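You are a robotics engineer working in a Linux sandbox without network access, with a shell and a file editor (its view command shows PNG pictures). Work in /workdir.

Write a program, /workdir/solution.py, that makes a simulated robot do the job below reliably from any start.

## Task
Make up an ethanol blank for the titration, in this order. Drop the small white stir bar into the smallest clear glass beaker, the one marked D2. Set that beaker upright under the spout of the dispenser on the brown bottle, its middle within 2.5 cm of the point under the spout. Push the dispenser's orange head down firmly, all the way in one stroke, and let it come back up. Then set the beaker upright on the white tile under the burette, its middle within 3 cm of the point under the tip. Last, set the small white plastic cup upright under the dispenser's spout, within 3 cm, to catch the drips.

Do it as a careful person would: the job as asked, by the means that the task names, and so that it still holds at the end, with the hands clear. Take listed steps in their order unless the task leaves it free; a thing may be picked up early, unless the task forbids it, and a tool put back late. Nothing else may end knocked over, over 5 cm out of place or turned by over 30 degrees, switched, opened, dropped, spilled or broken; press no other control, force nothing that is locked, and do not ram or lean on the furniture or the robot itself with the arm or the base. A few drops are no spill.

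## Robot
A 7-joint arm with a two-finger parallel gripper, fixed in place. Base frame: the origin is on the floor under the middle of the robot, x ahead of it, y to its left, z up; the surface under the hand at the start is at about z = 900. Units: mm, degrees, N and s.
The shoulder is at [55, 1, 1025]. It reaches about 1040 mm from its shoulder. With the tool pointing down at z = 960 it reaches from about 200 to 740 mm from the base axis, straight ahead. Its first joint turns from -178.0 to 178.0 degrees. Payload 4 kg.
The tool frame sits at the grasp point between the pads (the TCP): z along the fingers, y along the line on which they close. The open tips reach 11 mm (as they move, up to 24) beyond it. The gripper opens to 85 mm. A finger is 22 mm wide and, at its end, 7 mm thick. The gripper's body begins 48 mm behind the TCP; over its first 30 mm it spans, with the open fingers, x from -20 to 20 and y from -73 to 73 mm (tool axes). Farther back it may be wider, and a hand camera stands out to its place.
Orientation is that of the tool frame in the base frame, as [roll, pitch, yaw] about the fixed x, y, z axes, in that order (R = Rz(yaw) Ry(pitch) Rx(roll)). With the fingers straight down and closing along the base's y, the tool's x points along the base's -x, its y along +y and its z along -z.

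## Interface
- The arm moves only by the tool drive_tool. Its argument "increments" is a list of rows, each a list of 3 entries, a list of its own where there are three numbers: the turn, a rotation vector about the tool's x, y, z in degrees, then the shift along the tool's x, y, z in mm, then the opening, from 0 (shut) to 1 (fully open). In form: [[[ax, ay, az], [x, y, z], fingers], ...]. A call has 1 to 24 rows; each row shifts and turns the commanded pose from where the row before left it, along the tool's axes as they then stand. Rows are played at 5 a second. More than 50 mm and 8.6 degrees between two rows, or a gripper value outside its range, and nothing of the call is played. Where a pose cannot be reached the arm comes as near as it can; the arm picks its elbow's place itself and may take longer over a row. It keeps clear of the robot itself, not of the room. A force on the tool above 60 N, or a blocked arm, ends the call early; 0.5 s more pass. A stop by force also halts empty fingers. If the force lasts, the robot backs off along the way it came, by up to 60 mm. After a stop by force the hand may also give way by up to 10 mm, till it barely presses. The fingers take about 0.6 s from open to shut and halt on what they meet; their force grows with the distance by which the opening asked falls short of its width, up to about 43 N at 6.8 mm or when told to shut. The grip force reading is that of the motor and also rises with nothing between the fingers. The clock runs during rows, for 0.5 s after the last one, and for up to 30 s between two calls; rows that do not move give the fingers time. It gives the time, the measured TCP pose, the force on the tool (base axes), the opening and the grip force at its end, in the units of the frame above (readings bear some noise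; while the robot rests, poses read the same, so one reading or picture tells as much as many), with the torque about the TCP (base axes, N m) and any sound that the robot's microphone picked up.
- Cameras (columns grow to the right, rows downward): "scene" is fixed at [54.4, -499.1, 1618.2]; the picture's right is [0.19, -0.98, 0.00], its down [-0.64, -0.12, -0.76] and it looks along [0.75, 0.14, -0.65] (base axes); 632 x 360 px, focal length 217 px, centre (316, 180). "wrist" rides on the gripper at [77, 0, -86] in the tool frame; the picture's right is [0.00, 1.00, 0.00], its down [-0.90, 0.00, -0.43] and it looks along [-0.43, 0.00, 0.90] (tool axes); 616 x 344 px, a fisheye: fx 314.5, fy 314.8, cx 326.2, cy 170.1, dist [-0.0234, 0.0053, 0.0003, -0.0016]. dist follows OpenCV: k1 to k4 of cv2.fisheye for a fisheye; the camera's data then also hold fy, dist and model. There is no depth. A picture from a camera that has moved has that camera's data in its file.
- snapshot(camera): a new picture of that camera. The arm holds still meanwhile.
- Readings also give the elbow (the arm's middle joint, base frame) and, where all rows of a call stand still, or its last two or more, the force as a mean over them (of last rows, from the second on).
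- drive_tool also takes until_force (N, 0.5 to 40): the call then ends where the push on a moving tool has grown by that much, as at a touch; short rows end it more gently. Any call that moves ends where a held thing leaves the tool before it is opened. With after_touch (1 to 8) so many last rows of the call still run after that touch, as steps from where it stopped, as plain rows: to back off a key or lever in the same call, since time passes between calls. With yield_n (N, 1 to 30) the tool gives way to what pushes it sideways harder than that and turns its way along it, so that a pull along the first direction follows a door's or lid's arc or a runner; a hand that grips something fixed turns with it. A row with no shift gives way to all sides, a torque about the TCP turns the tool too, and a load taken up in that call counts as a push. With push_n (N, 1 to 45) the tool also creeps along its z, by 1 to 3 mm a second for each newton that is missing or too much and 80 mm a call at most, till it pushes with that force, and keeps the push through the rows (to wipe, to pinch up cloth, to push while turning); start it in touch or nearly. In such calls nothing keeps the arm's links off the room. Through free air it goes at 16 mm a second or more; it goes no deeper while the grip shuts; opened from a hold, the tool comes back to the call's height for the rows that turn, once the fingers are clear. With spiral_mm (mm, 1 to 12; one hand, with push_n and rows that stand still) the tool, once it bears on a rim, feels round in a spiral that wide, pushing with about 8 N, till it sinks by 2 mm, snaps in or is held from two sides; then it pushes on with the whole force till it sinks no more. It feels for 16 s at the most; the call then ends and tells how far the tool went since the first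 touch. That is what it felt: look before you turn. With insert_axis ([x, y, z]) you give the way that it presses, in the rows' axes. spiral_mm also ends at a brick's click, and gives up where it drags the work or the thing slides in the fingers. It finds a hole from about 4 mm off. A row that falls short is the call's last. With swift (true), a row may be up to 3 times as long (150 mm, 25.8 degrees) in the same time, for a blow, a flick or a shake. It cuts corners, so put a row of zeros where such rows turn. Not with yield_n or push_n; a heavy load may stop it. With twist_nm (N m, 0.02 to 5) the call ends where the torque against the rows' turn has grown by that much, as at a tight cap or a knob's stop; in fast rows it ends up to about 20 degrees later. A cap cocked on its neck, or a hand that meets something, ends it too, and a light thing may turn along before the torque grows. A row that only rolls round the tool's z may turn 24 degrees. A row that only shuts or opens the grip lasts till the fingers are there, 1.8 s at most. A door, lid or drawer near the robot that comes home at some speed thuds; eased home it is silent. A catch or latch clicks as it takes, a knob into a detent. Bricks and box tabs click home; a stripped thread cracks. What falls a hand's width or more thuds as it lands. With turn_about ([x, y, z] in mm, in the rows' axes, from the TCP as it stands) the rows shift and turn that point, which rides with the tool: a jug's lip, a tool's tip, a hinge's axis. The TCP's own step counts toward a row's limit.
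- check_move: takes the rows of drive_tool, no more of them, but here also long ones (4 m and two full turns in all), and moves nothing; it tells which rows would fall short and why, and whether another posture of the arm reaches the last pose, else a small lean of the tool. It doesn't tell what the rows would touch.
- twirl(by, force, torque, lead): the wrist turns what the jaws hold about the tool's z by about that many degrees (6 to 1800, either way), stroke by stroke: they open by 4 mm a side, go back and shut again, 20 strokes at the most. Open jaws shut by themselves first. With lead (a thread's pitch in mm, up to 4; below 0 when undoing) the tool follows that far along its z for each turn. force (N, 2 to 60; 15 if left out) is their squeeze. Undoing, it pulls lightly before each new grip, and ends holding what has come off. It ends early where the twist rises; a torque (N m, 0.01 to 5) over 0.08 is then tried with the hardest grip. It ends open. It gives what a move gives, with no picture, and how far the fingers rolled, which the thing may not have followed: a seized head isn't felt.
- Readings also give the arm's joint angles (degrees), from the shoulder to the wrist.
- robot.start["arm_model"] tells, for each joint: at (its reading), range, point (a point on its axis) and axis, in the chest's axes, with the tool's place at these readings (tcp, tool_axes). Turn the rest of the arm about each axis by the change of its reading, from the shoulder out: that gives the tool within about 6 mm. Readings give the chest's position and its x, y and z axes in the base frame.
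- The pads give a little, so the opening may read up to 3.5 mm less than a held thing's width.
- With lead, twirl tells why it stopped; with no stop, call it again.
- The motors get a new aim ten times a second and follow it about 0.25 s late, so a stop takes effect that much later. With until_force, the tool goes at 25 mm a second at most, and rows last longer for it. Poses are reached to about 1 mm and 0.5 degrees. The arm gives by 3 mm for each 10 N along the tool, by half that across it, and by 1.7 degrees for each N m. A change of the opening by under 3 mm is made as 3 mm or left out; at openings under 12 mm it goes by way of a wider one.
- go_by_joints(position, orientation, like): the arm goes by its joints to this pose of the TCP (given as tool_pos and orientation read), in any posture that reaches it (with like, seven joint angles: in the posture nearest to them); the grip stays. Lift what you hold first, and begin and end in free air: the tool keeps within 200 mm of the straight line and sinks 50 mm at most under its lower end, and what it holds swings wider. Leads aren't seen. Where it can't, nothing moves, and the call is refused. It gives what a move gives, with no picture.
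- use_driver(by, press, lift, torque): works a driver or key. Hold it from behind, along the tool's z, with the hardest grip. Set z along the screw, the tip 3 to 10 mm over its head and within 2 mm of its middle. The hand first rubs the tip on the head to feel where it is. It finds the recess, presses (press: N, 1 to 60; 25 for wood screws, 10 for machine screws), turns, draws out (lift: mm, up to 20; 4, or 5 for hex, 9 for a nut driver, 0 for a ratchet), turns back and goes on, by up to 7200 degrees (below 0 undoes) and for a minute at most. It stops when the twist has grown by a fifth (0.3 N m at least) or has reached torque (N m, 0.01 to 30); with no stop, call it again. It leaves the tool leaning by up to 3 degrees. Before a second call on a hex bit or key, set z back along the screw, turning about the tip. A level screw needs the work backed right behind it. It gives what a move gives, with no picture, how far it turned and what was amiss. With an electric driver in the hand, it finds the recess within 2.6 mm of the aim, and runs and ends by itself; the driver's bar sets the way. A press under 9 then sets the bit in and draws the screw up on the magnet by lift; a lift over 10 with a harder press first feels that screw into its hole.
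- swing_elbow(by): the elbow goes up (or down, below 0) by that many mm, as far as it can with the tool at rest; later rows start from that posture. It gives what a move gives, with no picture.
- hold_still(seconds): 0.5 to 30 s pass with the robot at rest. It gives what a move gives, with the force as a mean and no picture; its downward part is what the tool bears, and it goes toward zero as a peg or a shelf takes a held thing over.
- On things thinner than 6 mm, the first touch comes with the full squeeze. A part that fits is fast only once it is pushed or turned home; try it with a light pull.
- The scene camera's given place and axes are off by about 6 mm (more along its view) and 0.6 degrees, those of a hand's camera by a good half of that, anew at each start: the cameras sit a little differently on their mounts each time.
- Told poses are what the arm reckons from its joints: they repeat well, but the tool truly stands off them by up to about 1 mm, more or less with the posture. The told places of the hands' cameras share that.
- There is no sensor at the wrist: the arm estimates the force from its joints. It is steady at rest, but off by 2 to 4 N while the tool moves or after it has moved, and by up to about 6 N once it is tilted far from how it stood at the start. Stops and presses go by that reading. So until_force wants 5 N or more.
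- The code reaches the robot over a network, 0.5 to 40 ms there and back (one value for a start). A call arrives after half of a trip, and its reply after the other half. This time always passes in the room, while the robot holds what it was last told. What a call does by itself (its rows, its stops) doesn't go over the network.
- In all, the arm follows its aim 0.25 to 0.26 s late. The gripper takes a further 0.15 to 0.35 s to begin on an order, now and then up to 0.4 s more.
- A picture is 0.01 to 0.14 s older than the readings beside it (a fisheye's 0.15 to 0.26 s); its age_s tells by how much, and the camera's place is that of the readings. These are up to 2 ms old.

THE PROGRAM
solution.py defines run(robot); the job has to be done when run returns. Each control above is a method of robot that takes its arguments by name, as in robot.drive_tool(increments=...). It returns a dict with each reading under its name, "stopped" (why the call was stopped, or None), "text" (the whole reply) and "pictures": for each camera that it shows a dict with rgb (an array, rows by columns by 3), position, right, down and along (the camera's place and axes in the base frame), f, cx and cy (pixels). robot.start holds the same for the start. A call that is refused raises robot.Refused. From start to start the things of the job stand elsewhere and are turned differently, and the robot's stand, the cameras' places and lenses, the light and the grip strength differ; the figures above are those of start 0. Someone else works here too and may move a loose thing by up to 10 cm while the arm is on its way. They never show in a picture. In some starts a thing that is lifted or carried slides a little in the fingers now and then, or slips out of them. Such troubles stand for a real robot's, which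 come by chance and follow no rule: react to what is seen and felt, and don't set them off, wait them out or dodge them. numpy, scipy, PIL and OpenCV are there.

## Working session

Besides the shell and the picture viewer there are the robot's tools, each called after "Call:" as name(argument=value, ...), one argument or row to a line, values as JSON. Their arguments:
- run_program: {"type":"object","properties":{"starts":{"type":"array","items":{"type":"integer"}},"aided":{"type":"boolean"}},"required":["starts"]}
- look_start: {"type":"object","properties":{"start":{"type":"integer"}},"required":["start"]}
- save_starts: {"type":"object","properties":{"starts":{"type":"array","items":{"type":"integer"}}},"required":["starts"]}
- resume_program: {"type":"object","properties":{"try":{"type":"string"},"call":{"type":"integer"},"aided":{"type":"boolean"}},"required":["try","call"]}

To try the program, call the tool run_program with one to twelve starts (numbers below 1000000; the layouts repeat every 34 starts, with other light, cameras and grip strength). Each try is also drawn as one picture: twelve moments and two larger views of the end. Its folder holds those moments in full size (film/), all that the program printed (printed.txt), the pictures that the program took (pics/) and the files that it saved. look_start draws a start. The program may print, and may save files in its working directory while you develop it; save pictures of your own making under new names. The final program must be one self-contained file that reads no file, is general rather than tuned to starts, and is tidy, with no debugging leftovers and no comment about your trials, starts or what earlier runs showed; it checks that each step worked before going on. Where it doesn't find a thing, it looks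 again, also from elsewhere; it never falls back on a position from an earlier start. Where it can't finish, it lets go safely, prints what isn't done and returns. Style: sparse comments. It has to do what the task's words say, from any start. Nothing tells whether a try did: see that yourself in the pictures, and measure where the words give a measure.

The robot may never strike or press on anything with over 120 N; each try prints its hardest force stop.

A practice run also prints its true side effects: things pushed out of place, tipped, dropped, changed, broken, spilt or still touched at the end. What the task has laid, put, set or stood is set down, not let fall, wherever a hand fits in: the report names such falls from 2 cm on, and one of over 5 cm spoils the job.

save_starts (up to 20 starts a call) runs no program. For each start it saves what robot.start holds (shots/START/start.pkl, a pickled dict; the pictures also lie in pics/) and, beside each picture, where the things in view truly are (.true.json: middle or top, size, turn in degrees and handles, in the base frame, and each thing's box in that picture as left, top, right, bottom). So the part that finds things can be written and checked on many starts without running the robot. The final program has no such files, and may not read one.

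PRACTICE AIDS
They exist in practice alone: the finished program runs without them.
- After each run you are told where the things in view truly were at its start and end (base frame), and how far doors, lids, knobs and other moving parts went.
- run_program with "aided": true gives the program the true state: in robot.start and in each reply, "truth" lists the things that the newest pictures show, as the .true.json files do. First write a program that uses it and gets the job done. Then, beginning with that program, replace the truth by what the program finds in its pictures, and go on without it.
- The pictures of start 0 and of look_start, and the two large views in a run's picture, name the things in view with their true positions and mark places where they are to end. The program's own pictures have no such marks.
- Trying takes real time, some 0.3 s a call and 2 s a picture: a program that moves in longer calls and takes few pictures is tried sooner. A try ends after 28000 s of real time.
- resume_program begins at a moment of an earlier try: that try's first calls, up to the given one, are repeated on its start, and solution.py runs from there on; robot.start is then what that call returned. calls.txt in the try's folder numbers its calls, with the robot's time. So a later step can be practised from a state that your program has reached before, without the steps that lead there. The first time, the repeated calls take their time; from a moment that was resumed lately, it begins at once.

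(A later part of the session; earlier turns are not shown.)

```bash
cd /workdir && cat src/b_vis.py
```

```text
# ---------------------------------------------------------------- pictures

def blur(image, sigma):
    return cv2.GaussianBlur(image, (0, 0), sigma)


def disc(radius):
    return cv2.getStructuringElement(cv2.MORPH_ELLIPSE, (2 * radius + 1, 2 * radius + 1))


def grow(mask, radius):
    return cv2.dilate(mask.astype(np.uint8), disc(radius)) > 0


def shrink(mask, radius):
    return cv2.erode(mask.astype(np.uint8), disc(radius)) > 0


class View:
    """A picture of the hand's fisheye, balanced so that the bench is white, and its edges."""

    def __init__(self, picture, fingers):
        self.eye = np.array(picture["position"], np.float32)
        self.axes = np.array([picture[key] for key in ("right", "down", "along")], np.float32)
        self.focal = np.array([picture["f"], picture.get("fy", picture["f"])], np.float32)
        self.centre = np.array([picture["cx"], picture["cy"]], np.float32)
        self.dist = [float(k) for k in picture["dist"]]
        rgb = np.asarray(picture["rgb"], np.float32)
        grey = rgb.mean(2)
        plain = (np.ptp(rgb, axis=2) < 0.2 * grey) & (grey > 60) & (rgb.max(2) < 252)
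        white = np.median(rgb[plain & (grey >= np.percentile(grey[plain], 60))], axis=0)
        red, green, blue = np.moveaxis(np.log(blur(rgb, 0.8) / white + 0.15), 2, 0)
        self.light = (red + green + blue) / 3
        self.teal = blur((green + blue) / 2 - red, 0.8)
        self.yellow = blur((red + green) / 2 - blue, 0.8)
        self.orange = (red - green > 0.3) & (green - blue > 0.12) & (red > -0.45)

        hand = np.zeros(grey.shape, np.uint8)
        for *point, radius in fingers:
            size = radius * self.focal[0] / np.linalg.norm(point - self.eye)
            cv2.circle(hand, np.round(self.project(np.array(point))).astype(int), int(1.3 * size + 12), 1, -1)
        hand = shrink(grow((hand > 0) & (self.light < -0.45), 9), 9)
        rows, columns = np.indices(grey.shape)
        lens = np.hypot(columns - self.centre[0], rows - self.centre[1]) < 1.03 * self.focal[0]
        self.valid = lens & ~grow(hand, 5)

        dx, dy = (cv2.Sobel(np.dstack([self.light, self.teal, self.yellow]), cv2.CV_32F, *order) / 8
                  for order in ((1, 0), (0, 1)))
        along = (dx * dx - dy * dy).sum(2) + 2j * (dx * dy).sum(2)
        self.slope = np.sqrt(np.abs(along))
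        self.noise = max(float(np.median(self.slope[self.valid & (self.light > -0.2)])), 0.002)
        normal = 2000 * np.sqrt(along)
        thin = cv2.Canny(normal.real.astype(np.int16), normal.imag.astype(np.int16),
                         4000 * self.noise, 6000 * self.noise, L2gradient=True) > 0
        field = along / (self.slope ** 2 + (3 * self.noise) ** 2) * (thin & self.valid)
        field = np.dstack([field.real, field.imag]).astype(np.float32)
        self.edges = {}
        for sigma in (1.2, 3.0):
            smooth = blur(field, sigma) * sigma * 2.5
            self.edges[sigma] = smooth / np.maximum(np.linalg.norm(smooth, axis=2, keepdims=True), 1)
        self.ridges = cv2.morphologyEx(self.light, cv2.MORPH_TOPHAT, disc(13))

    def plain(self):
        """Wide, even, colourless areas: bare bench, or a wall behind."""
        rough = (self.slope > max(4.5 * self.noise, 0.014)) | (self.light < -0.6) | ~self.valid
        rough |= (np.abs(self.teal) > 0.09) | (np.abs(self.yellow) > 0.09)
        rough |= np.linalg.norm(self.edges[1.2], axis=2) > 0.45
        depth = cv2.distanceTransform((~rough).astype(np.uint8), cv2.DIST_L2, 3)
        labels, _ = ndimage.label(depth > 10)
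        return grow(np.isin(labels, np.unique(labels[depth > 24])), 9) & ~rough

    def project(self, points):
        x, y, z = np.moveaxis((np.asarray(points, np.float32) - self.eye) @ self.axes.T, -1, 0)
        radius = np.sqrt(x * x + y * y) + 1e-6
        angle = np.minimum(np.arctan2(radius, z), 1.4)
        square = angle * angle
        k1, k2, k3, k4 = self.dist
        scale = angle * (1 + square * (k1 + square * (k2 + square * (k3 + square * k4)))) / radius
        return np.stack([x * scale, y * scale], -1) * self.focal + self.centre

    def ray(self, pixel):
        bent = np.array([[(pixel - self.centre) / self.focal]], float)
        return unit(np.append(cv2.fisheye.undistortPoints(bent, np.eye(3), np.array(self.dist)), 1) @ self.axes)

    def turned(self, rotation, pivot):
        """The same picture, as if the whole scene had been turned about the pivot."""
        other = copy.copy(self)
        other.eye = (pivot + rotation.apply(self.eye - pivot)).astype(np.float32)
        other.axes = rotation.apply(self.axes).astype(np.float32)
        return other

    @staticmethod
    def read(image, pixels):
        """The image's values at the pixels; zero outside it."""
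        flat = np.clip(pixels, -9, 9999).astype(np.float32).reshape(-1, 2)
        padded = np.concatenate([flat, np.zeros((-len(flat) % 1024, 2), np.float32)]).reshape(-1, 1024, 2)
        values = cv2.remap(image.astype(np.float32, copy=False), padded, None, cv2.INTER_LINEAR)
        return values.reshape(-1, *image.shape[2:])[:len(flat)].reshape(pixels.shape[:-1] + image.shape[2:])

    def at(self, image, points):
        return self.read(image, self.project(points))

    def traces(self, points, tangents, sigma):
        """How well edges run along the tangents at the points, and where that can be seen."""
        pixels = self.project(points)
        u, v = np.moveaxis(self.project(points + tangents) - pixels, -1, 0)
        field = self.read(self.edges[sigma], pixels)
        match = (field[..., 0] * (v * v - u * u) - field[..., 1] * 2 * u * v) / (u * u + v * v + 1e-9)
        return match, self.read(self.valid, pixels)


def mounting_error(views, position, frame):
    """How far the hand camera stands off its told place, judged by the open pads' corners."""
    view = views[-1]
    dark = shrink(grow(np.percentile([v.light for v in views], 70, axis=0) < -0.55, 1), 1)
    corners = position + np.array([[(-11, y, 7.8), (11, y, 7.8)] for y in (-43.2, 43.2)]) @ frame.T
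    seen = []
    for (column, row), inner in zip(view.project(corners[:, 1]).astype(int), (np.max, np.min)):
        rows, columns = np.nonzero(dark[row - 35:row + 75, column - 45:column + 45])
        if not len(rows):
            return np.zeros(3)
        seen.append((inner(columns) + column - 45, rows.min() + row - 35))

    def misfit(error):
        pixels = view.project(corners - error @ view.axes)
        return np.append(np.column_stack([pixels[:, 0, 0], pixels[:, 1, 1]]) - seen, error / 4)

    slopes = np.column_stack([(misfit(step) - misfit(-step)) / 2 for step in np.eye(3)])
    error = np.linalg.lstsq(slopes, -misfit(np.zeros(3)))[0]
    return error if np.linalg.norm(error) < 12 else np.zeros(3)


# ---------------------------------------------------------------- loose things
# A place is (x, y, z, turn): the middle of the thing's foot, and the bar's direction.

class Vessel:
    step, turns, enough, surely = 6, (0,), 0.5, 0.04

    def __init__(self, name, foot, rim, height, glass, hold, lean, width):
        self.name, self.foot, self.rim, self.height, self.glass = name, foot, rim, height, glass
        self.hold, self.lean, self.width = hold, lean, width

    def fills(self, opening):
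        return abs(opening - self.width) < 5

    def spheres(self, frame):
        """The hand with the vessel upright in it."""
        body = [(*((height - self.hold) * UP @ frame), 31) for height in (18, self.height - 15)]
        return np.vstack([hand_spheres(self.width), body])

    def outline(self, eyes):
        """Points, tangents and weights of rim, foot and sides, for eyes in the vessel's own frame."""
        taper = (self.rim - self.foot) / self.height
        limit = (self.foot + taper * eyes[:, 2]) / (np.hypot(eyes[:, 0], eyes[:, 1]) + 1e-6)
        side = np.degrees(np.arccos(np.clip(limit, -1, 1)))[:, None]
        ring, rise = np.arange(-172.5, 180, 15), np.linspace(0.15, 0.85, 6)
        angles = np.hstack([np.tile(ring, (len(eyes), 2)), side.repeat(6, 1), -side.repeat(6, 1)])
        out = heading((bearing(eyes, (0, 0))[:, None] + angles).astype(np.float32))
        heights = self.height * np.concatenate([np.ones(24), np.zeros(24), rise, rise])[:, None]
        points = out * (self.foot + taper * heights) + UP * heights
        tangents = np.hstack([out[:, :48, [1, 0, 2]] * [-1, 1, 0], UP + taper * out[:, 48:]])
        front, through = np.abs(ring) < side, 0.25 * self.glass
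        weights = np.hstack([np.where(front | (eyes[:, 2:] > self.height), 1, through),
                             np.where(front, 0.8, through),
                             np.clip(1.3 - 1.5 * limit, 0, 1.2)[:, None].repeat(12, 1)])
        return points, tangents, weights / weights.sum(1, keepdims=True), out[:, :24]

    def likely(self, view, points):
        return view.at(grow(view.valid, 15), points + UP * self.height) > 0

    def rate(self, view, places, sigma):
        points, tangents, weights, out = self.outline(view.eye - places[:, :3])
        points = points + places[:, None, :3]
        match, seen = view.traces(points, tangents, sigma)
        cover = (weights * seen).sum(1)
        shape = (weights * seen * match).sum(1) / (cover + 0.03)
        tint, rim = view.teal if self.glass else view.yellow, points[:, :24]
        inset = 0.5 if self.glass else 3
        contrast = np.clip(view.at(tint, rim - inset * out) - view.at(tint, rim + 7 * out), -0.06, 0.06)
        contrast = (contrast * seen[:, :24]).sum(1) / (seen[:, :24].sum(1) + 1)
        from_above = np.clip((view.eye[2] - places[:, 2] - self.height - 40) / 60, 0, 1)
        colour = np.clip(0.6 + 0.4 * contrast / (0.018 if self.glass else 0.03), 0.3, 1)
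        return shape * (1 - from_above * (1 - colour)), cover


class Bar:
    name, height, width = "stir bar", 10, 9.5
    step, turns, enough, surely = 3, tuple(range(0, 180, 15)), 0.5, 0.24

    def fills(self, opening):
        return abs(opening - self.width) < 1.5

    def likely(self, view, points):
        centres = points + UP * self.height / 2
        return (view.at(view.ridges * view.valid, centres) > 0.03) & (view.at(view.light, centres) > -0.5)

    def rate(self, view, places, sigma):
        centres, along = places[:, :3] + UP * self.height / 2, heading(places[:, 3])
        across = unit(np.cross(along, view.eye - centres))

        def spots(lengths, widths):
            a, b = (x.ravel()[:, None] for x in np.meshgrid(lengths, widths))
            return centres[:, None] + a * along[:, None] + b * across[:, None]

        stations = np.linspace(-13, 13, 5)
        pixels, flanks = view.project(spots(stations, (-8, 0, 8))), spots(stations, (-4.7, 4.7))
        left, core, right = view.read(view.light, pixels).reshape(-1, 3, 5).swapaxes(0, 1)
        beyond = view.at(view.light, spots((-22.5, 22.5), (-6, 0, 6)))
        ridge = np.clip(np.minimum(core - left, core - right) / 0.07, -1, 1).mean(1)
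        ended = np.clip((core.mean(1) - beyond.max(1)) / 0.06, 0, 1)
        sides, seen = view.traces(flanks, along[:, None], sigma)
        caps, _ = view.traces(spots((-17.3, 17.3), (-1.5, 1.5)), across[:, None], sigma)
        shape = 0.35 * ridge + 0.2 * ended + 0.3 * sides.mean(1) + 0.15 * caps.mean(1)

        # The rim of a dish looks much the same, but its edges run on past both ends.
        onward = view.at(view.slope, spots((-25.5, 25.5), spread(14, 2))).reshape(len(places), -1, 2).max(1).min(1)
        short = np.clip(1.2 - 0.6 * onward / (view.at(view.slope, flanks).mean(1) + view.noise), 0.3, 1)
        around = view.at(view.light, spots((-25, 0, 25), (-17, 17)))
        plain = np.clip(1.5 - np.median(np.abs(around - core.mean(1, keepdims=True) + 0.08), 1) / 0.3, 0, 1)
        white = np.clip(0.85 + 1.5 * core.mean(1), 0, 1) * np.clip(1.3 - np.ptp(core, axis=1) / 0.5, 0, 1)
        white *= np.clip(1.6 - np.abs(view.read(view.yellow, pixels[:, 5:10])).mean(1) / 0.08, 0, 1)
        return shape * short * plain * white * (seen.min(1) > 0.5), seen.mean(1) ** 2


BEAKER = Vessel("beaker", foot=26.0, rim=26.5, height=71.0, glass=True, hold=45, lean=50, width=53)
CUP = Vessel("cup", foot=19.8, rim=25.4, height=44.5, glass=False, hold=29, lean=45, width=50)
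BAR = Bar()


def refine(thing, view, place, span=7.5):
    """The best place near this one in one picture, with its rating and how much of it shows."""
    for reach, step, twist, sigma in ((span, 2.5, 8, 3.0), (3, 1.5, 4, 1.2), (0.7, 0.7, 2, 1.2)):
        turns = (-twist, 0, twist) if len(thing.turns) > 1 else (0,)
        places = place + lattice(spread(reach, step), spread(reach, step), (0,), turns)
        rating, cover = thing.rate(view, places, sigma)
        best = np.argmax(rating * np.sqrt(cover))
        place = places[best]
    return place, rating[best], cover[best]


def search(thing, views, middle, span, allowed=None):
    """Places of the thing on the surface round `middle`, best first, each with its support."""
    offsets = spread(span, thing.step)
    cells = middle + lattice(offsets, offsets, (0,))
    inside = (apart(cells, middle) <= span) & (allowed(cells) if allowed else True)
    votes, turn, top = np.zeros((3, len(cells)), np.float32)
    for view in views:
        index = np.flatnonzero(inside & thing.likely(view, cells))
        vote = np.zeros(len(cells), np.float32)
        for degrees in thing.turns if len(index) else ():
            rating, cover = thing.rate(view, np.column_stack([cells[index], np.full(len(index), degrees)]), 3.0)
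            vote[index] = np.maximum(vote[index], cover * np.maximum(rating - 0.2, 0))
            turn[vote > top] = degrees
            top = np.maximum(top, vote)
        votes += cv2.dilate(vote.reshape(len(offsets), -1), disc(7 // thing.step)).ravel()
    votes += top / 4
    found = []
    for _ in range(10 if span > 200 else 4):
        best = np.argmax(votes)
        if votes[best] <= 0:
            break
        votes[apart(cells, cells[best]) < 18] = 0
        fits = [refine(thing, view, np.append(cells[best], turn[best])) for view in views]
        places, ratings, covers = map(np.array, zip(*fits))
        support = covers * np.maximum(ratings - thing.enough, -0.12)
        weights = np.maximum(support, 1e-6) / [np.sum((view.eye - cells[best]) ** 2) for view in views]
        found.append((support.sum(), np.average(places, 0, weights)))
    return sorted(found, key=lambda item: -item[0])


def bar_inside(view, beaker):
    """Whether a white patch as thick as the stir bar, however that lies, shows in the beaker."""
    scale = view.focal[0] / np.linalg.norm(view.eye - beaker[:3])
    solid = cv2.morphologyEx(view.light, cv2.MORPH_OPEN, disc(round(3.3 * scale)))
    patches = cv2.morphologyEx(solid, cv2.MORPH_TOPHAT, disc(round(8 * scale)))
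    floor = lattice(spread(16, 2), spread(16, 2), (10,))
    return view.at(patches, beaker[:3] + floor[apart(floor, (0, 0)) <= 16]).max() > 0.09


def stayed(vessel, view, place, levels):
    """The vessel's place, if it shows better where it was than anywhere round about."""
    near, rating, _ = max((refine(vessel, view, np.append(place[:2], (level, 0))) for level in levels),
                          key=lambda fit: fit[1])
    rivals = [refine(vessel, view, other) for _, other in search(vessel, [view], near[:3], 110)]
    to_beat = max([0.35] + [rival for other, rival, cover in rivals if cover > 0.7 and apart(other, near) > 15])
    return near if rating > to_beat - 0.02 else None


def pose_in_hand(vessel, view, grasp):
    """How far the held vessel has sunk in the fingers and, if it tapers, swung about their line."""
    ahead = heading(bearing(grasp) + grasp[3])
    shifts = lattice(spread(18, 3), np.arange(-42, 22, 3))
    places = np.zeros((len(shifts), 4))
    places[:, :3] = backed(grasp, -3)[:3] + shifts[:, :1] * ahead + (shifts[:, 1:] - vessel.hold) * UP
    fits = []
    for tilt in (0,) if vessel.glass else range(-60, 61, 6):
        rotation = Rotation.from_rotvec(tilt * np.cross(UP, ahead), degrees=True)
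        rating, cover = vessel.rate(view.turned(rotation, grasp[:3]), places, 3.0)
        moved = (np.abs(shifts).max(1) > 6) | (abs(tilt) > 6)
        score = rating * np.sqrt(cover) - 0.04 * moved - abs(tilt) / 1000
        fits.append((score.max(), -shifts[np.argmax(score), 1], tilt))
    return max(fits)[1:]


# ---------------------------------------------------------------- fixtures

def orange_rays(view):
    """The view, ray and angular size of each orange patch that shows whole."""
    mask = grow(shrink(view.orange & view.valid, 2), 2)
    _, _, boxes, middles = cv2.connectedComponentsWithStats(mask.astype(np.uint8))
    return [(view, view.ray(middle), np.sqrt(area) / view.focal[0])
            for (left, top, width, height, area), middle in zip(boxes[1:], middles[1:])
            if area > 150 and min(left, top, mask.shape[1] - left - width, mask.shape[0] - top - height) > 0]


def find_head(views):
    """Middle of the dispenser's orange head, where the rays to it from several pictures meet."""
    rays = [ray for view in views for ray in orange_rays(view)]

    def meet(group):
        across = [np.eye(3) - np.outer(ray, ray) for _, ray, _ in group]
        return np.linalg.lstsq(sum(across), sum(a @ view.eye for a, (view, _, _) in zip(across, group)))[0]

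    def agreeing(point):
        return [(view, ray, size) for view, ray, size in rays
                if np.linalg.norm(np.cross(point - view.eye, ray)) < 14 and 28 < size * (point - view.eye) @ ray < 65]

    points = [meet(pair) for pair in combinations(rays, 2) if pair[0][0] is not pair[1][0]]
    group = max((agreeing(point) for point in points if point[2] > BENCH + 200), key=len, default=[])
    return meet(group) if len(group) > 1 else None


def find_spout(views, head):
    """The point of the bench under the spout, a white tube that arcs out from below the head."""
    knots = np.array([(40, -78), (100, -70), (120, -77), (131, -88), (135, -105), (135, -133)], float)
    curve = np.column_stack([np.interp(np.linspace(0, 1, 24), (0, 0.45, 0.6, 0.7, 0.8, 1), k) for k in knots.T])
    shapes = lattice(np.arange(0, 360, 1.0), np.arange(0.8, 1.21, 0.02), (-6, -3, 0, 3, 6))
    out = heading(shapes[:, 0]) * shapes[:, 1:2]
    points = head + out[:, None] * curve[:, :1] + UP * (curve[:, 1] + shapes[:, 2:])[..., None]
    tangents = unit(np.gradient(points, axis=1))
    scores = []
    for view in views:
        if view.at(view.valid, head - 80 * UP) > 0.5:
            aside = 7 * unit(np.cross(tangents, points - view.eye))
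            core, left, right = (view.at(view.light, points + side * aside) for side in (0, -1, 1))
            ridge = np.clip((core - np.maximum(left, right)) / 0.12, 0, 1) * (core > -0.3)
            scores.append((ridge * view.at(view.valid, points)).mean(1))
    if len(scores) < 2:
        return None
    score = np.sort(scores, 0)[-3:].mean(0) - np.abs(shapes[:, 1] - 1)
    best = np.argmax(score)
    return np.append(head[:2] + out[best, :2] * curve[-1, 0], BENCH) if score[best] > 0.45 else None


def find_burette(views):
    """The point of the bench under the burette, an upright blue line."""
    heights = np.linspace(265, 400, 10)[:, None] * UP
    tints = [cv2.morphologyEx(np.clip(-view.yellow, 0, 0.3) * view.valid, cv2.MORPH_TOPHAT, disc(16))
             for view in views]
    middle = np.array([400.0, 0.0, BENCH])
    for span, step in ((800, 8), (16, 1)):
        cells = middle + lattice(spread(span, step), spread(span, step), (0,))
        votes = np.sort([np.sort(view.at(blur(tint, 1 + step / 2), cells[:, None] + heights), 1)[:, 3:8].mean(1)
                         for view, tint in zip(views, tints)], 0)
        best = np.argmax(votes[:-1].sum(0) + votes[-2])
        middle = cells[best]
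    return middle if votes[-2, best] > 0.07 else None


class Ground:
    """The bench and what stands on it: whatever is left where no picture shows a plain surface behind."""
    CELL, LAYER, CORNER, SHAPE = 5, 10, np.array([-500.0, -950.0]), (300, 380)

    def __init__(self, views):
        self.cells = self.CORNER + self.CELL * np.stack(np.indices(self.SHAPE), -1)
        masks = [view.plain().astype(np.float32) for view in views]

        def free(points, height):
            points = np.column_stack([points, np.full(len(points), BENCH + height)])
            return np.max([view.at(mask, points) for view, mask in zip(views, masks)], 0) > 0.5

        labels, _ = ndimage.label(free(self.cells.reshape(-1, 2), 0).reshape(self.SHAPE))
        areas = np.bincount(labels[(apart(self.cells, SHOULDER) < 600) & (labels > 0)], minlength=1)
        if areas.max() < 2000:
            raise Failed("the bench is not to be seen")
        self.bench = self.hull(labels == np.argmax(areas))
        self.insets = self.CELL * (ndimage.distance_transform_edt(self.bench)
                                   - ndimage.distance_transform_edt(~self.bench))
        self.heights = np.zeros(self.SHAPE)
        blocked = shrink(self.bench, 2) & (labels == 0)
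        for height in range(self.LAYER, 301, self.LAYER):
            self.heights[blocked] = height
            if blocked.any():
                blocked[blocked] = ~free(self.cells[blocked], height)
        self.gaps = None

    def hull(self, mask):
        corners = cv2.convexHull(cv2.findNonZero(mask.astype(np.uint8)))
        return cv2.fillConvexPoly(np.zeros(self.SHAPE, np.uint8), corners, 1) > 0

    def settle(self, known):
        """Leave out flat things and the known ones (point, radius), and wall in what was not seen."""
        taken = np.any([apart(self.cells, point) < radius for point, radius in known], 0)
        heights = ndimage.grey_opening(np.where(taken, 0, self.heights), footprint=disc(2))
        heights[~grow(heights > 70, 4)] = 0
        heights[~grow(self.hull(self.bench | taken | (apart(self.cells, SHOULDER) < 400)), 7)] = np.inf
        self.heights = heights
        empty = heights[..., None] <= self.LAYER * np.arange(45)
        self.gaps = ndimage.distance_transform_edt(empty, (self.CELL, self.CELL, self.LAYER)).astype(np.float32)

    def gap(self, points):
        index = (points - [*self.CORNER, BENCH]) / [self.CELL, self.CELL, self.LAYER]
        return ndimage.map_coordinates(self.gaps, np.moveaxis(index, -1, 0), order=1, mode="nearest")

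    def inset(self, points):
        """How far the points lie in from the edge of the bench."""
        index = (points[..., :2] - self.CORNER) / self.CELL
        return ndimage.map_coordinates(self.insets, np.moveaxis(index, -1, 0), order=1, mode="nearest")
```

```bash
cd /workdir && cat src/c_job.py
```

```text
# ---------------------------------------------------------------- the job

class Job:
    SWEEPS = ((320, 1215, -5, (-75, -52, -30, -8, 14, 36, 58)),
              (310, 1215, -32, (58, 40, 20, 0, -25, -50, -75)),
              (370, 1300, -66, (-80, -55, -30, -5, 20, 45)))
    CARRY, APPROACH = 25, 85

    def __init__(self, robot):
        self.arm, self.room = Arm(robot), Room()
        self.places, self.guesses, self.failed_picks = {}, {}, []
        self.head = self.spot = self.tile = self.mounting = self.held = None
        self.sunk = self.tilt = 0

    # -------- moving and looking

    def spheres(self):
        if isinstance(self.held, Vessel):
            return self.held.spheres(self.arm.frame)
        return hand_spheres(self.arm.width)

    def travel(self, goal, step=30):
        """Go to the pose round everything known; says whether the hand got there."""
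        if self.arm.wound and goal is not HOME and self.travel(HOME):
            self.arm.unfold()
        path, lack = self.room.route(self.arm.pose, goal, self.spheres(), laden=self.held is not None)
        return lack == 0 and not self.arm.follow(path, step)

    def withdraw(self):
        """Draw the open hand away from whatever stands between or beside its fingers."""
        pose, hand = self.arm.pose, hand_spheres(self.arm.width)
        goals = [shifted(backed(pose, back * self.APPROACH), up * self.APPROACH * UP)
                 for back, up in ((1, 0), (0.6, 0.5), (0, 0.8))]
        self.arm.line(min(goals, key=lambda goal: self.room.judge(np.linspace(pose, goal, 7)[1:], hand)[0]), 12)

    def look(self):
        picture = self.arm.picture()
        fingers = hand_spheres(self.arm.width)[:34]
        fingers[:, :3] = self.arm.position + fingers[:, :3] @ self.arm.frame.T
        view = View(picture, fingers)
        if self.mounting is not None:
            view.eye += self.mounting @ view.axes
        return view

    def look_at(self, point, avoid, slants=(0, 15, 30, 45)):
        """A picture of the point from a roomy place that is not near the eyes to avoid."""
        options = []
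        for turn, slant, distance in product(range(-90, 91, 30), slants, (220, 290)):
            direction = bearing(point) + turn
            eye = point + distance * (np.cos(np.radians(slant)) * UP - np.sin(np.radians(slant)) * heading(direction))
            frame = axes(facing(eye, direction + 180, -slant - 19))
            pose = facing(eye - frame @ [77, 0, -86], direction + 180, -slant - 19)
            cramped, gap = self.room.judge([pose], self.spheres())
            if gap > 10 and all(np.linalg.norm(eye - other) > 70 for other in avoid):
                options.append((cramped + abs(turn) / 60 + slant / 20 + distance / 70, pose, eye))
        for _, pose, eye in sorted(options, key=first)[:4]:
            if self.travel(pose):
                avoid.append(eye)
                break
        return self.look()

    def sweep(self, radius, height, lean, bearings):
        poses = [np.array([*(SHOULDER + radius * heading(degrees))[:2], height, 180, lean]) for degrees in bearings]
        if not self.travel(poses[0]) and self.arm.position[2] < height - 30:
            raise Failed("the hand cannot get up to look round")
        views = [self.look()]
        for pose in poses[1:]:
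            self.arm.line(pose, 35)
            views.append(self.look())
        return views

    def survey(self, aside=0):
        """Look over the whole bench; chart it and note where the loose things seem to be."""
        near, middle, far = (self.sweep(radius, height, lean, np.add(bearings, aside))
                             for radius, height, lean, bearings in self.SWEEPS)
        views = near + middle + far
        if self.mounting is None:
            self.mounting = mounting_error(views, self.arm.position, self.arm.frame)
            for view in views:
                view.eye += self.mounting @ view.axes
        if self.head is None:
            self.head = find_head(far)
        if self.spot is None and self.head is not None:
            self.spot = find_spout(far, self.head)
        if self.tile is None:
            self.tile = find_burette(far)
        if self.spot is None or self.tile is None:
            return False
        self.note_fixtures()
        ground = Ground(views)
        known = [(self.head, 110), (self.spot, 40), (self.tile, 60)]
        for thing in (BEAKER, CUP, BAR):
            found = search(thing, near + middle, np.append(SHOULDER[:2], BENCH), 740,
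                           lambda cells: (ground.inset(cells) > -12) & (apart(cells, self.head) > 85))
            self.guesses[thing] = [place for support, place in found[:4] if support > (-0.2 if thing is BAR else 0)]
            if thing is not BAR and self.guesses[thing]:
                self.note(thing, self.guesses[thing][0])
                known.append((self.places[thing], thing.rim + 12))
        ground.settle(known)
        self.room.ground = ground
        return True

    def note_fixtures(self):
        (x, y, z), spot, tile = self.head, self.spot[:2], self.tile[:2]
        self.room.solids.update({
            "bottle": [(x, y, 67, BENCH, z - 105), (x, y, 27, BENCH, z + 15)],
            "spout": [(*spot, 7, z - 140, z - 80)] + [(*(spot + ((x, y) - spot) * s), 22, z - 88, z - 64)
                                                       for s in (0.15, 0.4, 0.65)],
            "burette": [(*tile, 6, 1085, 1125), (*tile, 42, 1120, 1155), (*tile, 18, 1120, 1800),
                        (*tile, 45, 1320, 1400)]})

    def note(self, thing, place):
        self.places[thing] = place
        if thing is not BAR:
            self.room.solids[thing] = [(*place[:2], thing.rim + 1, BENCH, place[2] + thing.height + 1)]

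    def levels(self, point):
        return (BENCH, BENCH + TILE) if apart(point, self.tile) < 230 else (BENCH,)

    def spot_in(self, view, thing, around, span):
        """Where the picture plainly shows the thing within the span, or None."""
        found = [(support + 0.2 * ((level > BENCH) == (apart(place, self.tile) < 90)), place)
                 for level in self.levels(around)
                 for support, place in search(thing, [view], np.append(around[:2], level), span)[:1]
                 if support > thing.surely]
        return max(found, key=first, default=(0, None))[1]

    def find(self, thing):
        """The thing's place, as seen from close by just now."""
        for aside in (None, -10, -5):
            if aside is not None:
                self.survey(aside)
            guesses = [self.places[thing]] if aside is None and thing in self.places else self.guesses[thing]
            for guess in guesses:
                eyes = []
                for _ in range(3):
                    view = self.look_at(guess[:3] + thing.height / 2 * UP, eyes)
                    place = self.spot_in(view, thing, guess, 135)
                    if place is not None:
                        self.note(thing, place)
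                        if apart(place, guess) < 35:
                            return place
                        guess, eyes = place, []
        raise Failed(f"the {thing.name} is not to be found" + ("" if thing is BAR else " standing upright"))

    def check_neighbours(self, thing, start, end):
        """Look anew at each other vessel near this stretch, since someone may have moved it."""
        way = np.linspace(start[:2], end[:2], 12)
        for other in (BEAKER, CUP):
            if other is not thing and other in self.places and apart(way, self.places[other]).min() < 240:
                self.find(other)

    # -------- stir bar

    def bar_grasp(self, place):
        options = []
        for flip, skew in product((0, 180), range(-45, 46, 15)):
            opening = 30 + abs(skew) ** 2 / 130
            pose = facing(place[:3] + (tip_reach(0) + 1.5) * UP, place[3] + flip + skew, 0)
            cramped, gap = self.room.judge(np.linspace(pose, backed(pose, 75), 8), hand_spheres(opening))
            options.append((cramped + (skew / 14) ** 2 + abs(pose[3] - 180) / 100, gap, opening, pose))
        return min(options, key=first)[1:]

    def pick_bar(self, place):
        gap, opening, grasp = self.bar_grasp(place)
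        if gap < 4 and self.make_room(place, BAR):
            return False
        self.arm.grip(opening)
        if not self.travel(backed(grasp, 75)):
            return False
        place = self.spot_in(self.look(), BAR, place, 15)
        if place is None:
            return False
        grasp = shifted(grasp, np.append(place[:2] - grasp[:2], 0))
        self.arm.line(backed(grasp, 15), 15)
        self.arm.line(grasp, 4, until_force=12)
        if BAR.fills(self.arm.grip(0)):
            self.held = BAR
        else:
            self.arm.grip(opening)
        self.arm.line(backed(grasp, 100), 15)
        return self.held is BAR

    def lower_bar(self):
        """Bring the held bar just inside the beaker's rim; says whether it got there."""
        for _ in range(4):
            place = self.places[BEAKER]
            mouth = place[:3] + (BEAKER.height + tip_reach(0) - 13) * UP
            options = [np.array([*mouth, swing, 0]) for swing in range(30, 331, 10)]
            pose = min(options, key=lambda pose: abs(pose[3] - self.arm.pose[3]) / 100 + self.room.judge(
                np.linspace(pose, backed(pose, 55), 6), hand_spheres(16), BEAKER)[0])
            if not self.travel(backed(pose, 55), 20) or not BAR.fills(self.arm.width):
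                return False
            seen = self.spot_in(self.look(), BEAKER, place, 15)
            if seen is None:
                self.find(BEAKER)
                continue
            self.note(BEAKER, seen)
            pose = shifted(pose, np.append(seen[:2] - place[:2], 0))
            if self.arm.line(backed(pose, 22), 10) or not BAR.fills(self.arm.width):
                return False
            self.arm.line(pose, 3, until_force=6)
            return True
        return False

    def put_bar_back(self):
        grasp = self.bar_grasp(self.places[BAR])[2]
        self.travel(backed(grasp, 75), 20)
        self.arm.line(shifted(self.arm.pose, (grasp[2] - self.arm.position[2]) * UP), 5, rows=24, until_force=8)
        self.held = None
        self.arm.grip(25)
        self.withdraw()

    def bar_is_in(self):
        """Whether it shows there from two sides, as a lamp's reflection would not."""
        eyes, sightings = [], 0
        for _ in range(4):
            view = self.look_at(self.places[BEAKER][:3] + 10 * UP, eyes, slants=(0, 10, 20))
            beaker = self.spot_in(view, BEAKER, self.places[BEAKER], 135)
            if beaker is not None:
                self.note(BEAKER, beaker)
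                sightings += bar_inside(view, beaker)
            if sightings == 2:
                return True
        return False

    def drop_bar(self):
        self.find(BEAKER)
        for _ in range(7):
            place = self.find(BAR)
            self.check_neighbours(BAR, place, place)
            if apart(place, self.places[BEAKER]) < 18:
                return
            if not self.pick_bar(place):
                continue
            inside = self.lower_bar()
            if not inside and self.arm.width > 3:
                self.put_bar_back()
                continue
            self.held = None
            self.places[BAR] = np.append(self.arm.position[:2], (BENCH, 0))
            self.arm.grip(16)
            self.arm.line(shifted(self.arm.pose, max(1050 - self.arm.position[2], 5) * UP), 12)
            self.arm.grip(FULL)
            if apart(self.arm.position, self.places[BEAKER]) < 60 and self.bar_is_in():
                return
        raise Failed("the stir bar does not get into the beaker")

    # -------- vessels

    def grasps(self, vessel, place, lean):
        """Ways to hold the vessel at this place, each with how cramped it is."""
        options = []
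        for direction in range(0, 360, 10):
            pose = backed(facing(place[:3] + vessel.hold * UP, direction, lean), 3)
            swept = [*np.linspace(pose, backed(pose, self.APPROACH), 7), shifted(pose, self.CARRY * UP)]
            options.append((self.room.judge(swept, hand_spheres(FULL), vessel)[0], pose))
        return options

    def ease(self, vessel, place, lean):
        return min(cramped for cramped, _ in self.grasps(vessel, place, lean))

    def plan_move(self, vessel, place, target, lean):
        """The grasp, and the level path at carrying height that ends over the target."""
        picks, puts = self.grasps(vessel, place, lean), self.grasps(vessel, target, lean)
        picks = [(cost + 5 * sum(np.abs(pick - failed).max() < 25 for failed in self.failed_picks), pick)
                 for cost, pick in picks]
        laden = vessel.spheres(axes(picks[0][1]))
        pairs = [(a + b + abs(pick[3] - put[3]) / 40, pick, put) for (a, pick), (b, put) in product(picks, puts)]
        plans = []
        for cost, pick, put in sorted(pairs, key=first):
            if any(abs(pick[3] - path[0, 3]) + abs(put[3] - path[-1, 3]) < 35 for _, _, path in plans):
                continue
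            height = max(pick[2], put[2]) + self.CARRY
            ends = [shifted(pose, (height - pose[2]) * UP) for pose in (pick, put)]
            path, lack = self.room.route(*ends, laden, vessel, laden=True, level=True)
            margins = self.room.margins(path, laden, vessel, laden=True).min(0)
            plans.append((cost + crowding(margins) + 100 * lack, pick, path))
            if margins.min() > 15 or len(plans) == 6:
                break
        return min(plans, key=first)[1:]

    def slid(self):
        """Look at the vessel in the hand, and say what is amiss with it, if anything."""
        self.sunk = self.tilt = 0
        if not self.held.fills(self.arm.width):
            return "lost"
        self.sunk, self.tilt = pose_in_hand(self.held, self.look(), self.arm.pose)
        return "slid" if abs(self.sunk) > 9 or abs(self.tilt) > 20 else None

    def carry(self, path):
        """Take the held vessel along the path till it slides, though not to stop at the tile's edge."""
        trouble = self.arm.line(path[0], 8) or self.slid() or self.arm.follow(path, 12, rows=5, watch=self.slid)
        if trouble == "slid" and 20 < apart(self.arm.position, self.tile) < 190:
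            rest = path[np.argmin(apart(path, self.arm.position)):] + np.append(max(self.sunk, 0) * UP, (0, 0))
            self.arm.follow(np.vstack([self.arm.pose, rest]), 12, rows=24)
            self.slid()

    def release(self):
        """Set the held vessel down where it is, upright, and draw the hand away."""
        vessel = self.held
        surface = BENCH + TILE * (apart(self.arm.position, self.tile) < 60)
        for _ in range(2):
            if abs(self.tilt) > 20:
                self.right(self.tilt)
                self.slid()
        for force in (6, 10):
            height = self.arm.position[2] - (surface + vessel.hold + self.sunk)
            if vessel.fills(self.arm.width) and (force == 6 or height > 10):
                self.arm.line(shifted(self.arm.pose, -(max(height, 0) + 14) * UP), 3, rows=24, until_force=force)
        self.held, self.sunk, self.tilt = None, 0, 0
        self.arm.grip(FULL)
        self.note(vessel, np.append(self.arm.position[:2], (surface, 0)))
        self.withdraw()

    def right(self, tilt):
        """Lean the hand so that the vessel, swung by this angle, hangs upright again."""
        pose, options = self.arm.pose, []
        ahead = heading(bearing(pose) + pose[3])
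        for back, share in product((0, 30, 60, 90), (1, 0.7, 0.4)):
            moved = shifted(pose, -back * ahead)
            leant = np.append(moved[:4], np.clip(pose[4] - share * tilt, 0, 58))
            swept = np.vstack([np.linspace(pose, moved, 4), np.linspace(moved, leant, 5)])
            cramped, gap = self.room.judge(swept, self.spheres(), self.held)
            options.append((cramped + back / 20 + 30 * (1 - share) + 100 * (gap < 2), swept))
        self.arm.follow(min(options, key=first)[1], 8)

    def take(self, vessel, pick):
        """Close the hand on the vessel, if it still stands where it was seen; says whether it is held."""
        place = self.places[vessel]
        self.arm.grip(FULL)
        if not self.travel(backed(pick, self.APPROACH)):
            return False
        seen = stayed(vessel, self.look(), place, self.levels(place))
        if seen is None:
            return False
        offset, across = (seen - place)[:3], axes(pick)[:, 1]
        stopped = self.arm.line(shifted(pick, across * (offset @ across) + UP * offset[2]), 10)
        if stopped or not vessel.fills(self.arm.grip(vessel.width - 8.5)):
            self.arm.grip(FULL)
            self.withdraw()
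            return False
        self.held = vessel
        return True

    def transfer(self, vessel, target, lean):
        """One go at picking the vessel up and setting it down on the target."""
        pick, path = self.plan_move(vessel, self.places[vessel], target, lean)
        if self.take(vessel, pick):
            self.carry(path)
            self.release()
        else:
            self.failed_picks.append(pick)

    def set_aside(self, vessel, *keep_free):
        """Shift the vessel to a roomy spot near by, with the hand as steep as its present place calls for."""
        here, ground = self.places[vessel], self.room.ground
        spots = np.append(here[:2], BENCH) + lattice(spread(225, 15), spread(225, 15), (0,))
        gaps = [ground.gap(spots + 30 * UP), 2 * ground.inset(spots), apart(spots, self.tile) - 110,
                apart(spots, SHOULDER) - 150, *(apart(spots, point) - 20 for point in (self.spot, *keep_free))]
        gaps += [column_gaps(spots[:, None] + 30 * UP, 0, columns)
                 for name, columns in self.room.solids.items() if name is not vessel]
        roominess = np.minimum(np.min(gaps, 0), 110) - apart(spots, here) / 8
        spot = min(spots[np.argsort(-roominess)[:6]], key=lambda spot: self.ease(vessel, spot, vessel.lean))
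        lean = min((vessel.lean, 30, 15, 0), key=lambda lean: self.ease(vessel, here, lean) - lean / 10)
        self.transfer(vessel, spot, lean)

    def make_room(self, place, thing):
        """Set aside a vessel that stands too near the place for the hand to take or put the thing there."""
        for other in (BEAKER, CUP):
            if other is not thing and other in self.places and apart(self.places[other], place) < 85:
                self.set_aside(other, place)
                self.find(other)
                return True
        return False

    def move(self, vessel, target, tolerance):
        """Stand the vessel on the target, and see that it stands there."""
        for _ in range(12):
            place = self.find(vessel)
            if apart(place, target) < tolerance:
                return
            self.check_neighbours(vessel, place, target)
            if self.make_room(target, vessel):
                continue
            cramped = self.ease(vessel, place, vessel.lean)
            if cramped > 25 and min(self.ease(vessel, place, lean) for lean in (0, 15, 30)) < cramped - 10:
                self.set_aside(vessel)
            else:
                self.transfer(vessel, target, vessel.lean)
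        raise Failed(f"the {vessel.name} does not get to its place")

    # -------- dispenser

    def head_is_up(self):
        eyes = []
        for _ in range(3):
            view = self.look_at(self.head, eyes, slants=(50, 60))
            if any(np.linalg.norm(np.cross(self.head - view.eye, ray)) < 10 for _, ray, _ in orange_rays(view)):
                return True
        return False

    def dispense(self):
        if not self.head_is_up():
            raise Failed("the dispenser's head is not where it was seen")
        self.arm.grip(0)
        options = [facing(self.head + 60 * UP - 9 * heading(bearing(self.head) + turn),
                          bearing(self.head) + turn + 180, -45) for turn in range(-45, 46, 15)]
        above = min(options, key=lambda pose: abs(pose[3] - 180) / 30 + self.room.judge(
            np.linspace(pose, shifted(pose, -50 * UP), 4), hand_spheres(0), "bottle")[0])
        if not self.travel(shifted(above, 20 * UP)) or self.arm.line(above, 8):
            raise Failed("the hand cannot get over the dispenser's head")
        unloaded = self.arm.upward_force
        self.arm.shift(-14.5 * UP, 5)
        depth, push = above[2] - self.arm.position[2], self.arm.upward_force - unloaded
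        self.arm.shift(9 * UP, 10)
        self.arm.grip(FULL)
        if push < 10 or not 36 < depth < 60:
            raise Failed("the dispenser's head did not go down by a whole stroke")
        if not self.head_is_up():
            raise Failed("the dispenser's head did not come back up")

    # -------- all of it

    def prepare(self):
        self.arm.unfold()
        if not any(self.survey(aside) for aside in (0, -10, -5)):
            raise Failed("the dispenser's spout or the burette is not to be found")

    def finish(self):
        self.move(BEAKER, self.tile + TILE * UP, 18)
        self.move(CUP, self.spot, 18)

    def let_go(self):
        if self.held is BAR:
            self.put_bar_back()
        elif self.held:
            self.release()


def run(robot):
    job = Job(robot)
    steps = [("look over the bench", job.prepare),
             ("drop the stir bar into the beaker", job.drop_bar),
             ("set the beaker under the spout", lambda: job.move(BEAKER, job.spot, 10)),
             ("push the dispenser's head", job.dispense),
             ("set the beaker on the tile", lambda: job.move(BEAKER, job.tile + TILE * UP, 12)),
             ("set the cup under the spout", lambda: job.move(CUP, job.spot, 12)),
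             ("see that both still stand in place", job.finish)]
    for index, (_, step) in enumerate(steps):
        try:
            step()
        except (Failed, robot.Refused) as reason:
            job.let_go()
            print(f"Stopped: {reason}. Not done: {'; '.join(name for name, _ in steps[index:])}.")
            return
    print("Done.")
```

```bash
cd /workdir && ls runs/021_start60 && tail -n 60 runs/021_start60/log.txt | cut -c1-220 | head -5; grep -n "" runs/021_start60/log.txt | sed -n '190,250p' | cut -c1-260; cat dev/pm.py; cat dev/spy.py
```

```text
calls.txt
film
film.png
log.txt
pics
pics.pkl
printed.txt
solution.py
> > survey -5
> > > sweep 320 1215 -5 [-80, -57, -35, -13, 9, 31, 53]
  #293 drive_tool t=359.6 [303.3, 17.5, 1265.0] open 85.1 0.1 F [0.7, 0.5, 1.3] q [36, -24, 8, 88, 17, 94, -30]  
  #294 drive_tool t=361.5 [224.4, -143.2, 1227.6] open 85.1 0.1 F [1.3, 0.6, 1.5] q [22, -24, 28, 89, 19, 106, -38]  
  #295 drive_tool t=363.4 [116.2, -315.3, 1214.6] open 85.1 0.0 F [2.1, -0.7, 0.7] q [23, -24, 65, 79, 26, 106, -31]  
190:     ~ stir bar [486.0, 261.0, 947.0] tilt 90 yaw -90.0 rel [  1.  -2. -25.]
191:     ~ beaker [486.0, 263.0, 962.0] tilt 0 yaw -53.0 rel [  1.   0. -10.]
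192:  pic 34 transfer/carry/slid
193:< < < < pose_in_hand beaker = (-3, 0) [0.0s]
194:< < < slid = None [0.1s]
195:  #126 drive_tool t=152.4 [522.1, 233.5, 971.8] open 53.5 19.5 F [1.1, 1.9, 2.8] q [65, 18, 29, 129, 118, 18, 35]  
196:     ~ stir bar [523.0, 231.0, 947.0] tilt 90 yaw 59.0 rel [  1.  -2. -25.]
197:     ~ beaker [523.0, 233.0, 961.0] tilt 0 yaw -57.0 rel [  1.  -0. -11.]
198:  pic 35 transfer/carry/slid
199:< < < < pose_in_hand beaker = (0, 0) [0.0s]
200:< < < slid = None [0.1s]
201:  #129 drive_tool t=154.9 [559.5, 203.2, 972.1] open 53.5 19.2 F [-0.3, 2.5, 2.2] q [62, 21, 34, 125, 118, 14, 35]  
202:     ~ stir bar [560.0, 201.0, 947.0] tilt 90 yaw -101.0 rel [  0.  -2. -25.]
203:     ~ beaker [560.0, 203.0, 962.0] tilt 0 yaw -61.0 rel [  0.  -0. -10.]
204:     ~ beaker [560.0, 203.0, 961.0] tilt 0 yaw -61.0 rel [  1.  -0. -11.]
205:  pic 36 transfer/carry/slid
206:< < < < pose_in_hand beaker = (-3, 0) [0.0s]
207:< < < slid = None [0.1s]
208:  #132 drive_tool t=157.3 [596.7, 172.9, 972.2] open 53.5 19.8 F [0.2, 1.9, 2.1] q [54, 22, 32, 122, 122, 12, 32]  
209:     ~ stir bar [597.0, 171.0, 947.0] tilt 90 yaw 61.0 rel [  0.  -2. -25.]
210:     ~ beaker [598.0, 173.0, 962.0] tilt 0 yaw -64.0 rel [  1.   0. -10.]
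211:     ~ beaker [597.0, 173.0, 962.0] tilt 0 yaw -64.0 rel [  0.   0. -10.]
212:  pic 37 transfer/carry/slid
213:< < < < pose_in_hand beaker = (-3, 0) [0.0s]
214:< < < slid = None [0.1s]
215:> > release
216:  #135 drive_tool t=161.1 [596.9, 173.4, 946.9] open 54.0 19.5 F [1.3, 1.6, 4.1] q [47, 25, 22, 123, 130, 18, 24] stopped in row 11: the force on the tool changed by as much as was ask [('stopped in row 11', "the force on the tool changed by as much as was
217:     ~ stir bar [597.0, 171.0, 922.0] tilt 90 yaw -144.0 rel [  0.  -2. -25.]
218:     ~ beaker [598.0, 173.0, 936.0] tilt 0 yaw -64.0 rel [  1.  -0. -11.]
219:  #136 drive_tool t=162.2 [596.1, 172.9, 946.8] open 84.8 0.0 F [1.3, 1.7, 3.4] q [47, 25, 22, 123, 130, 18, 24]  [('mean force', [1.29, 1.69, 3.61])]
220:     ~ stir bar [596.0, 171.0, 921.0] tilt 90 yaw -35.0 rel [ -0.  -2. -26.]
221:     ~ beaker [597.0, 173.0, 936.0] tilt 0 yaw -64.0 rel [  1.   0. -11.]
222:> > > withdraw
223:  #137 drive_tool t=164.3 [530.7, 172.7, 1000.8] open 84.8 0.1 F [0.6, 1.4, 2.5] q [70, 13, 40, 129, 99, 17, 54]  
224:> find beaker
225:  #138 drive_tool t=167.7 [488.3, 165.6, 1000.7] open 84.8 0.0 F [1.8, -0.5, 1.4] q [50, 23, 24, 91, 11, 67, 90]  
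226:  #139 drive_tool t=169.8 [485.0, 152.1, 1010.9] open 84.8 0.1 F [0.6, -0.2, 0.7] q [37, 19, 30, 93, -18, 68, 68]  
227:  #140 drive_tool t=172.0 [526.7, 150.6, 1034.6] open 84.8 0.1 F [0.1, 0.7, 1.7] q [59, 6, 46, 114, -14, 28, 14]  
228:< < travel = True [0.4s]
229:  pic 38 move/find
230:< < search beaker = ((0.24, [598.1, 174.6, 900.0, 0.0]), (-0.12, [604.8, 181.9, 900.0, 0.0])) [0.0s]
231:< find = [598.1, 174.6, 900.0, 0.0] [0.5s]
232:dispense
233:> head_is_up
234:  #143 drive_tool t=176.4 [619.7, 202.4, 1247.3] open 84.8 0.2 F [1.6, 1.2, 3.2] q [86, 17, 55, 92, 58, 44, -85]  
235:< < travel = True [0.4s]
236:  pic 39 dispense/head_is_up
237:< head_is_up = True [0.5s]
238:  #146 drive_tool t=179.0 [619.4, 203.3, 1247.2] open 0.0 11.3 F [1.9, 2.0, 3.4] q [86, 17, 55, 93, 58, 44, -85]  [('mean force', [1.91, 1.99, 3.41])]
239:  #147 drive_tool t=181.7 [722.4, 170.2, 1289.2] open 0.0 11.3 F [0.9, 1.6, 1.7] q [18, 23, 7, 50, -4, 63, 2]  
240:< travel = True [0.4s]
241:  #148 drive_tool t=182.8 [721.9, 170.7, 1268.4] open 0.0 11.6 F [0.4, 2.1, 3.2] q [18, 22, 7, 55, -4, 58, 3]  
242:  #149 drive_tool t=184.3 [720.7, 171.1, 1221.3] open 0.0 10.1 F [1.9, 2.6, 25.7] q [18, 19, 6, 69, -4, 44, 3]  
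243:  #150 drive_tool t=187.0 [725.0, 171.3, 1286.1] open 0.0 11.6 F [0.9, 2.0, 2.6] q [17, 24, 6, 49, -4, 63, 2]  
244:  #151 drive_tool t=188.5 [724.9, 171.3, 1286.6] open 84.8 0.1 F [0.7, 2.2, 2.8] q [17, 24, 6, 49, -4, 63, 2]  [('mean force', [0.71, 2.21, 2.82])]
245:> head_is_up
246:  #152 drive_tool t=190.7 [619.9, 204.1, 1246.9] open 84.8 0.0 F [1.3, 1.5, 2.7] q [88, 18, 58, 93, 57, 42, -85]  
247:< < travel = True [0.0s]
248:  pic 40 dispense/head_is_up
249:< head_is_up = True [0.1s]
250:move beaker [623.0, -118.0, 912.0] 12
import sys,pickle,cv2,numpy as np,glob
def sheet(items,out='dev/m.png',cols=4,scale=0.75):
    ims=[]
    for tag,im in items:
        im=cv2.resize(im[:,:,::-1],(int(616*scale),int(344*scale)),interpolation=cv2.INTER_AREA if scale<1 else cv2.INTER_CUBIC).copy()
        cv2.putText(im,tag,(5,15),0,0.5,(0,0,255),1); ims.append(im)
    while len(ims)%cols: ims.append(np.zeros_like(ims[0]))
    cv2.imwrite(out,np.vstack([np.hstack(ims[i:i+cols]) for i in range(0,len(ims),cols)]))
if __name__=='__main__':
    P=pickle.load(open(glob.glob(f'runs/{sys.argv[1]}*/pics.pkl')[0],'rb'))
    sel=eval(sys.argv[2]) if len(sys.argv)>2 else range(len(P))
    sheet([(f'{i} {P[i][0]}',P[i][1]['rgb']) for i in sel if i<len(P)],cols=int(sys.argv[3]) if len(sys.argv)>3 else 4,scale=float(sys.argv[4]) if len(sys.argv)>4 else 0.75)


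import pickle, time, sys, traceback
class Spy:
    def __init__(s, robot):
        s.robot = robot; s.Refused = robot.Refused; s.start = robot.start; s.T = {}; s.last = robot.start; s.n = 0; s.note(robot.start); s.pics = []
    def note(s, r):
        for t in r.get("truth") or []:
            if t["name"] == "beaker" and t["size"][2] > 80: continue
            old = s.T.get(t["name"]); s.T[t["name"]] = t
            if t["name"] == "beaker" and t["size"][2] > 80: continue
            if t["name"] in ("stir bar", "beaker", "sample cup", "conical flask", "measuring cylinder", "spoon spatula") and (not old or np.abs(np.subtract(old["centre"], t["centre"])).max() > 0 or old["tilt"] != t["tilt"]):
                print("     ~", t["name"], t["centre"], "tilt", t["tilt"], "yaw", t["yaw"], "rel", np.subtract(t["centre"], s.last["tool_pos"]).round())
    def __getattr__(s, name):
        def call(**k):
            r = getattr(s.robot, name)(**k); s.n += 1
            if "tool_pos" in r: s.last = r
            if name == "snapshot":
                tag = "/".join(STACK[-3:])
                if "sweep" in STACK: tag = "sweep"
                print("  pic", len(s.pics), tag)
                s.pics.append((tag, {a: b for a, b in r["pictures"][k["camera"]].items()}, r.get("truth"), s.last["tool_pos"], s.last["orientation"], s.last["opening"]))
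            elif name not in ("check_move", "hold_still"):
                print("  #%d %s t=%.1f" % (s.n, name, r["time_s"]), r["tool_pos"], "open", r["opening"], r["grip_force"], "F", r["contact_force"], "q", np.round(r["joint angles"]).astype(int).tolist(), (r["stopped"] or "")[:70], [(k, v) for k, v in r.items() if k not in s.start and k not in ("stopped", "text") and "turn about" not in k] or "")
            s.note(r)
            return r
        return call
STACK = []
def brief(x):
    if isinstance(x, (Vessel, Bar)): return x.name
    if isinstance(x, np.ndarray): return str(np.round(x, 1).tolist()) if x.size < 8 else "arr"
    if isinstance(x, (float, np.floating)): return "%.2f" % x
    if isinstance(x, (list, tuple)): return "(" + ", ".join(brief(y) for y in x[:4]) + ")"
    if isinstance(x, (View, Job, Room, Arm)) or callable(x): return "."
    return str(x)
def traced(f, name, quiet=False):
    def g(*a, **k):
        if not quiet: print("> " * len(STACK) + name, *[brief(x) for x in a if brief(x) != "."])
        STACK.append(name); t = time.process_time()
        try: r = f(*a, **k)
        finally: STACK.pop()
        if r is not None or quiet: print("< " * len(STACK) + name, *([brief(x) for x in a[:1] if brief(x) != "."] if quiet else []), "=", brief(r), "[%.1fs]" % (time.process_time() - t))
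        return r
    return g
for _n in "survey sweep find pick_bar lower_bar bar_is_in release right move head_is_up dispense let_go withdraw drop_bar carry set_aside transfer put_bar_back finish stand_up".split():
    if hasattr(Job, _n): setattr(Job, _n, traced(getattr(Job, _n), _n))
for _n in "plan_move bar_grasp travel slid".split():
    setattr(Job, _n, traced(getattr(Job, _n), _n, True))
for _n in "search bar_inside stayed pose_in_hand find_head find_spout find_burette mounting_error".split():
    globals()[_n] = traced(globals()[_n], _n, True)
real_run = run
def run(robot):
    out = sys.stdout
    sys.stdout = open("log.txt", "w", buffering=1)
    robot = Spy(robot); t = time.time()
    try:
        real_run(robot)
    except Exception:
        traceback.print_exc(file=sys.stdout)
    pickle.dump(robot.pics, open("pics.pkl", "wb"))
    sys.stdout = out
    print(open("log.txt").read().splitlines()[-1][:200], "| pics", len(robot.pics), "calls", robot.n, "wall %d" % (time.time() - t))
```

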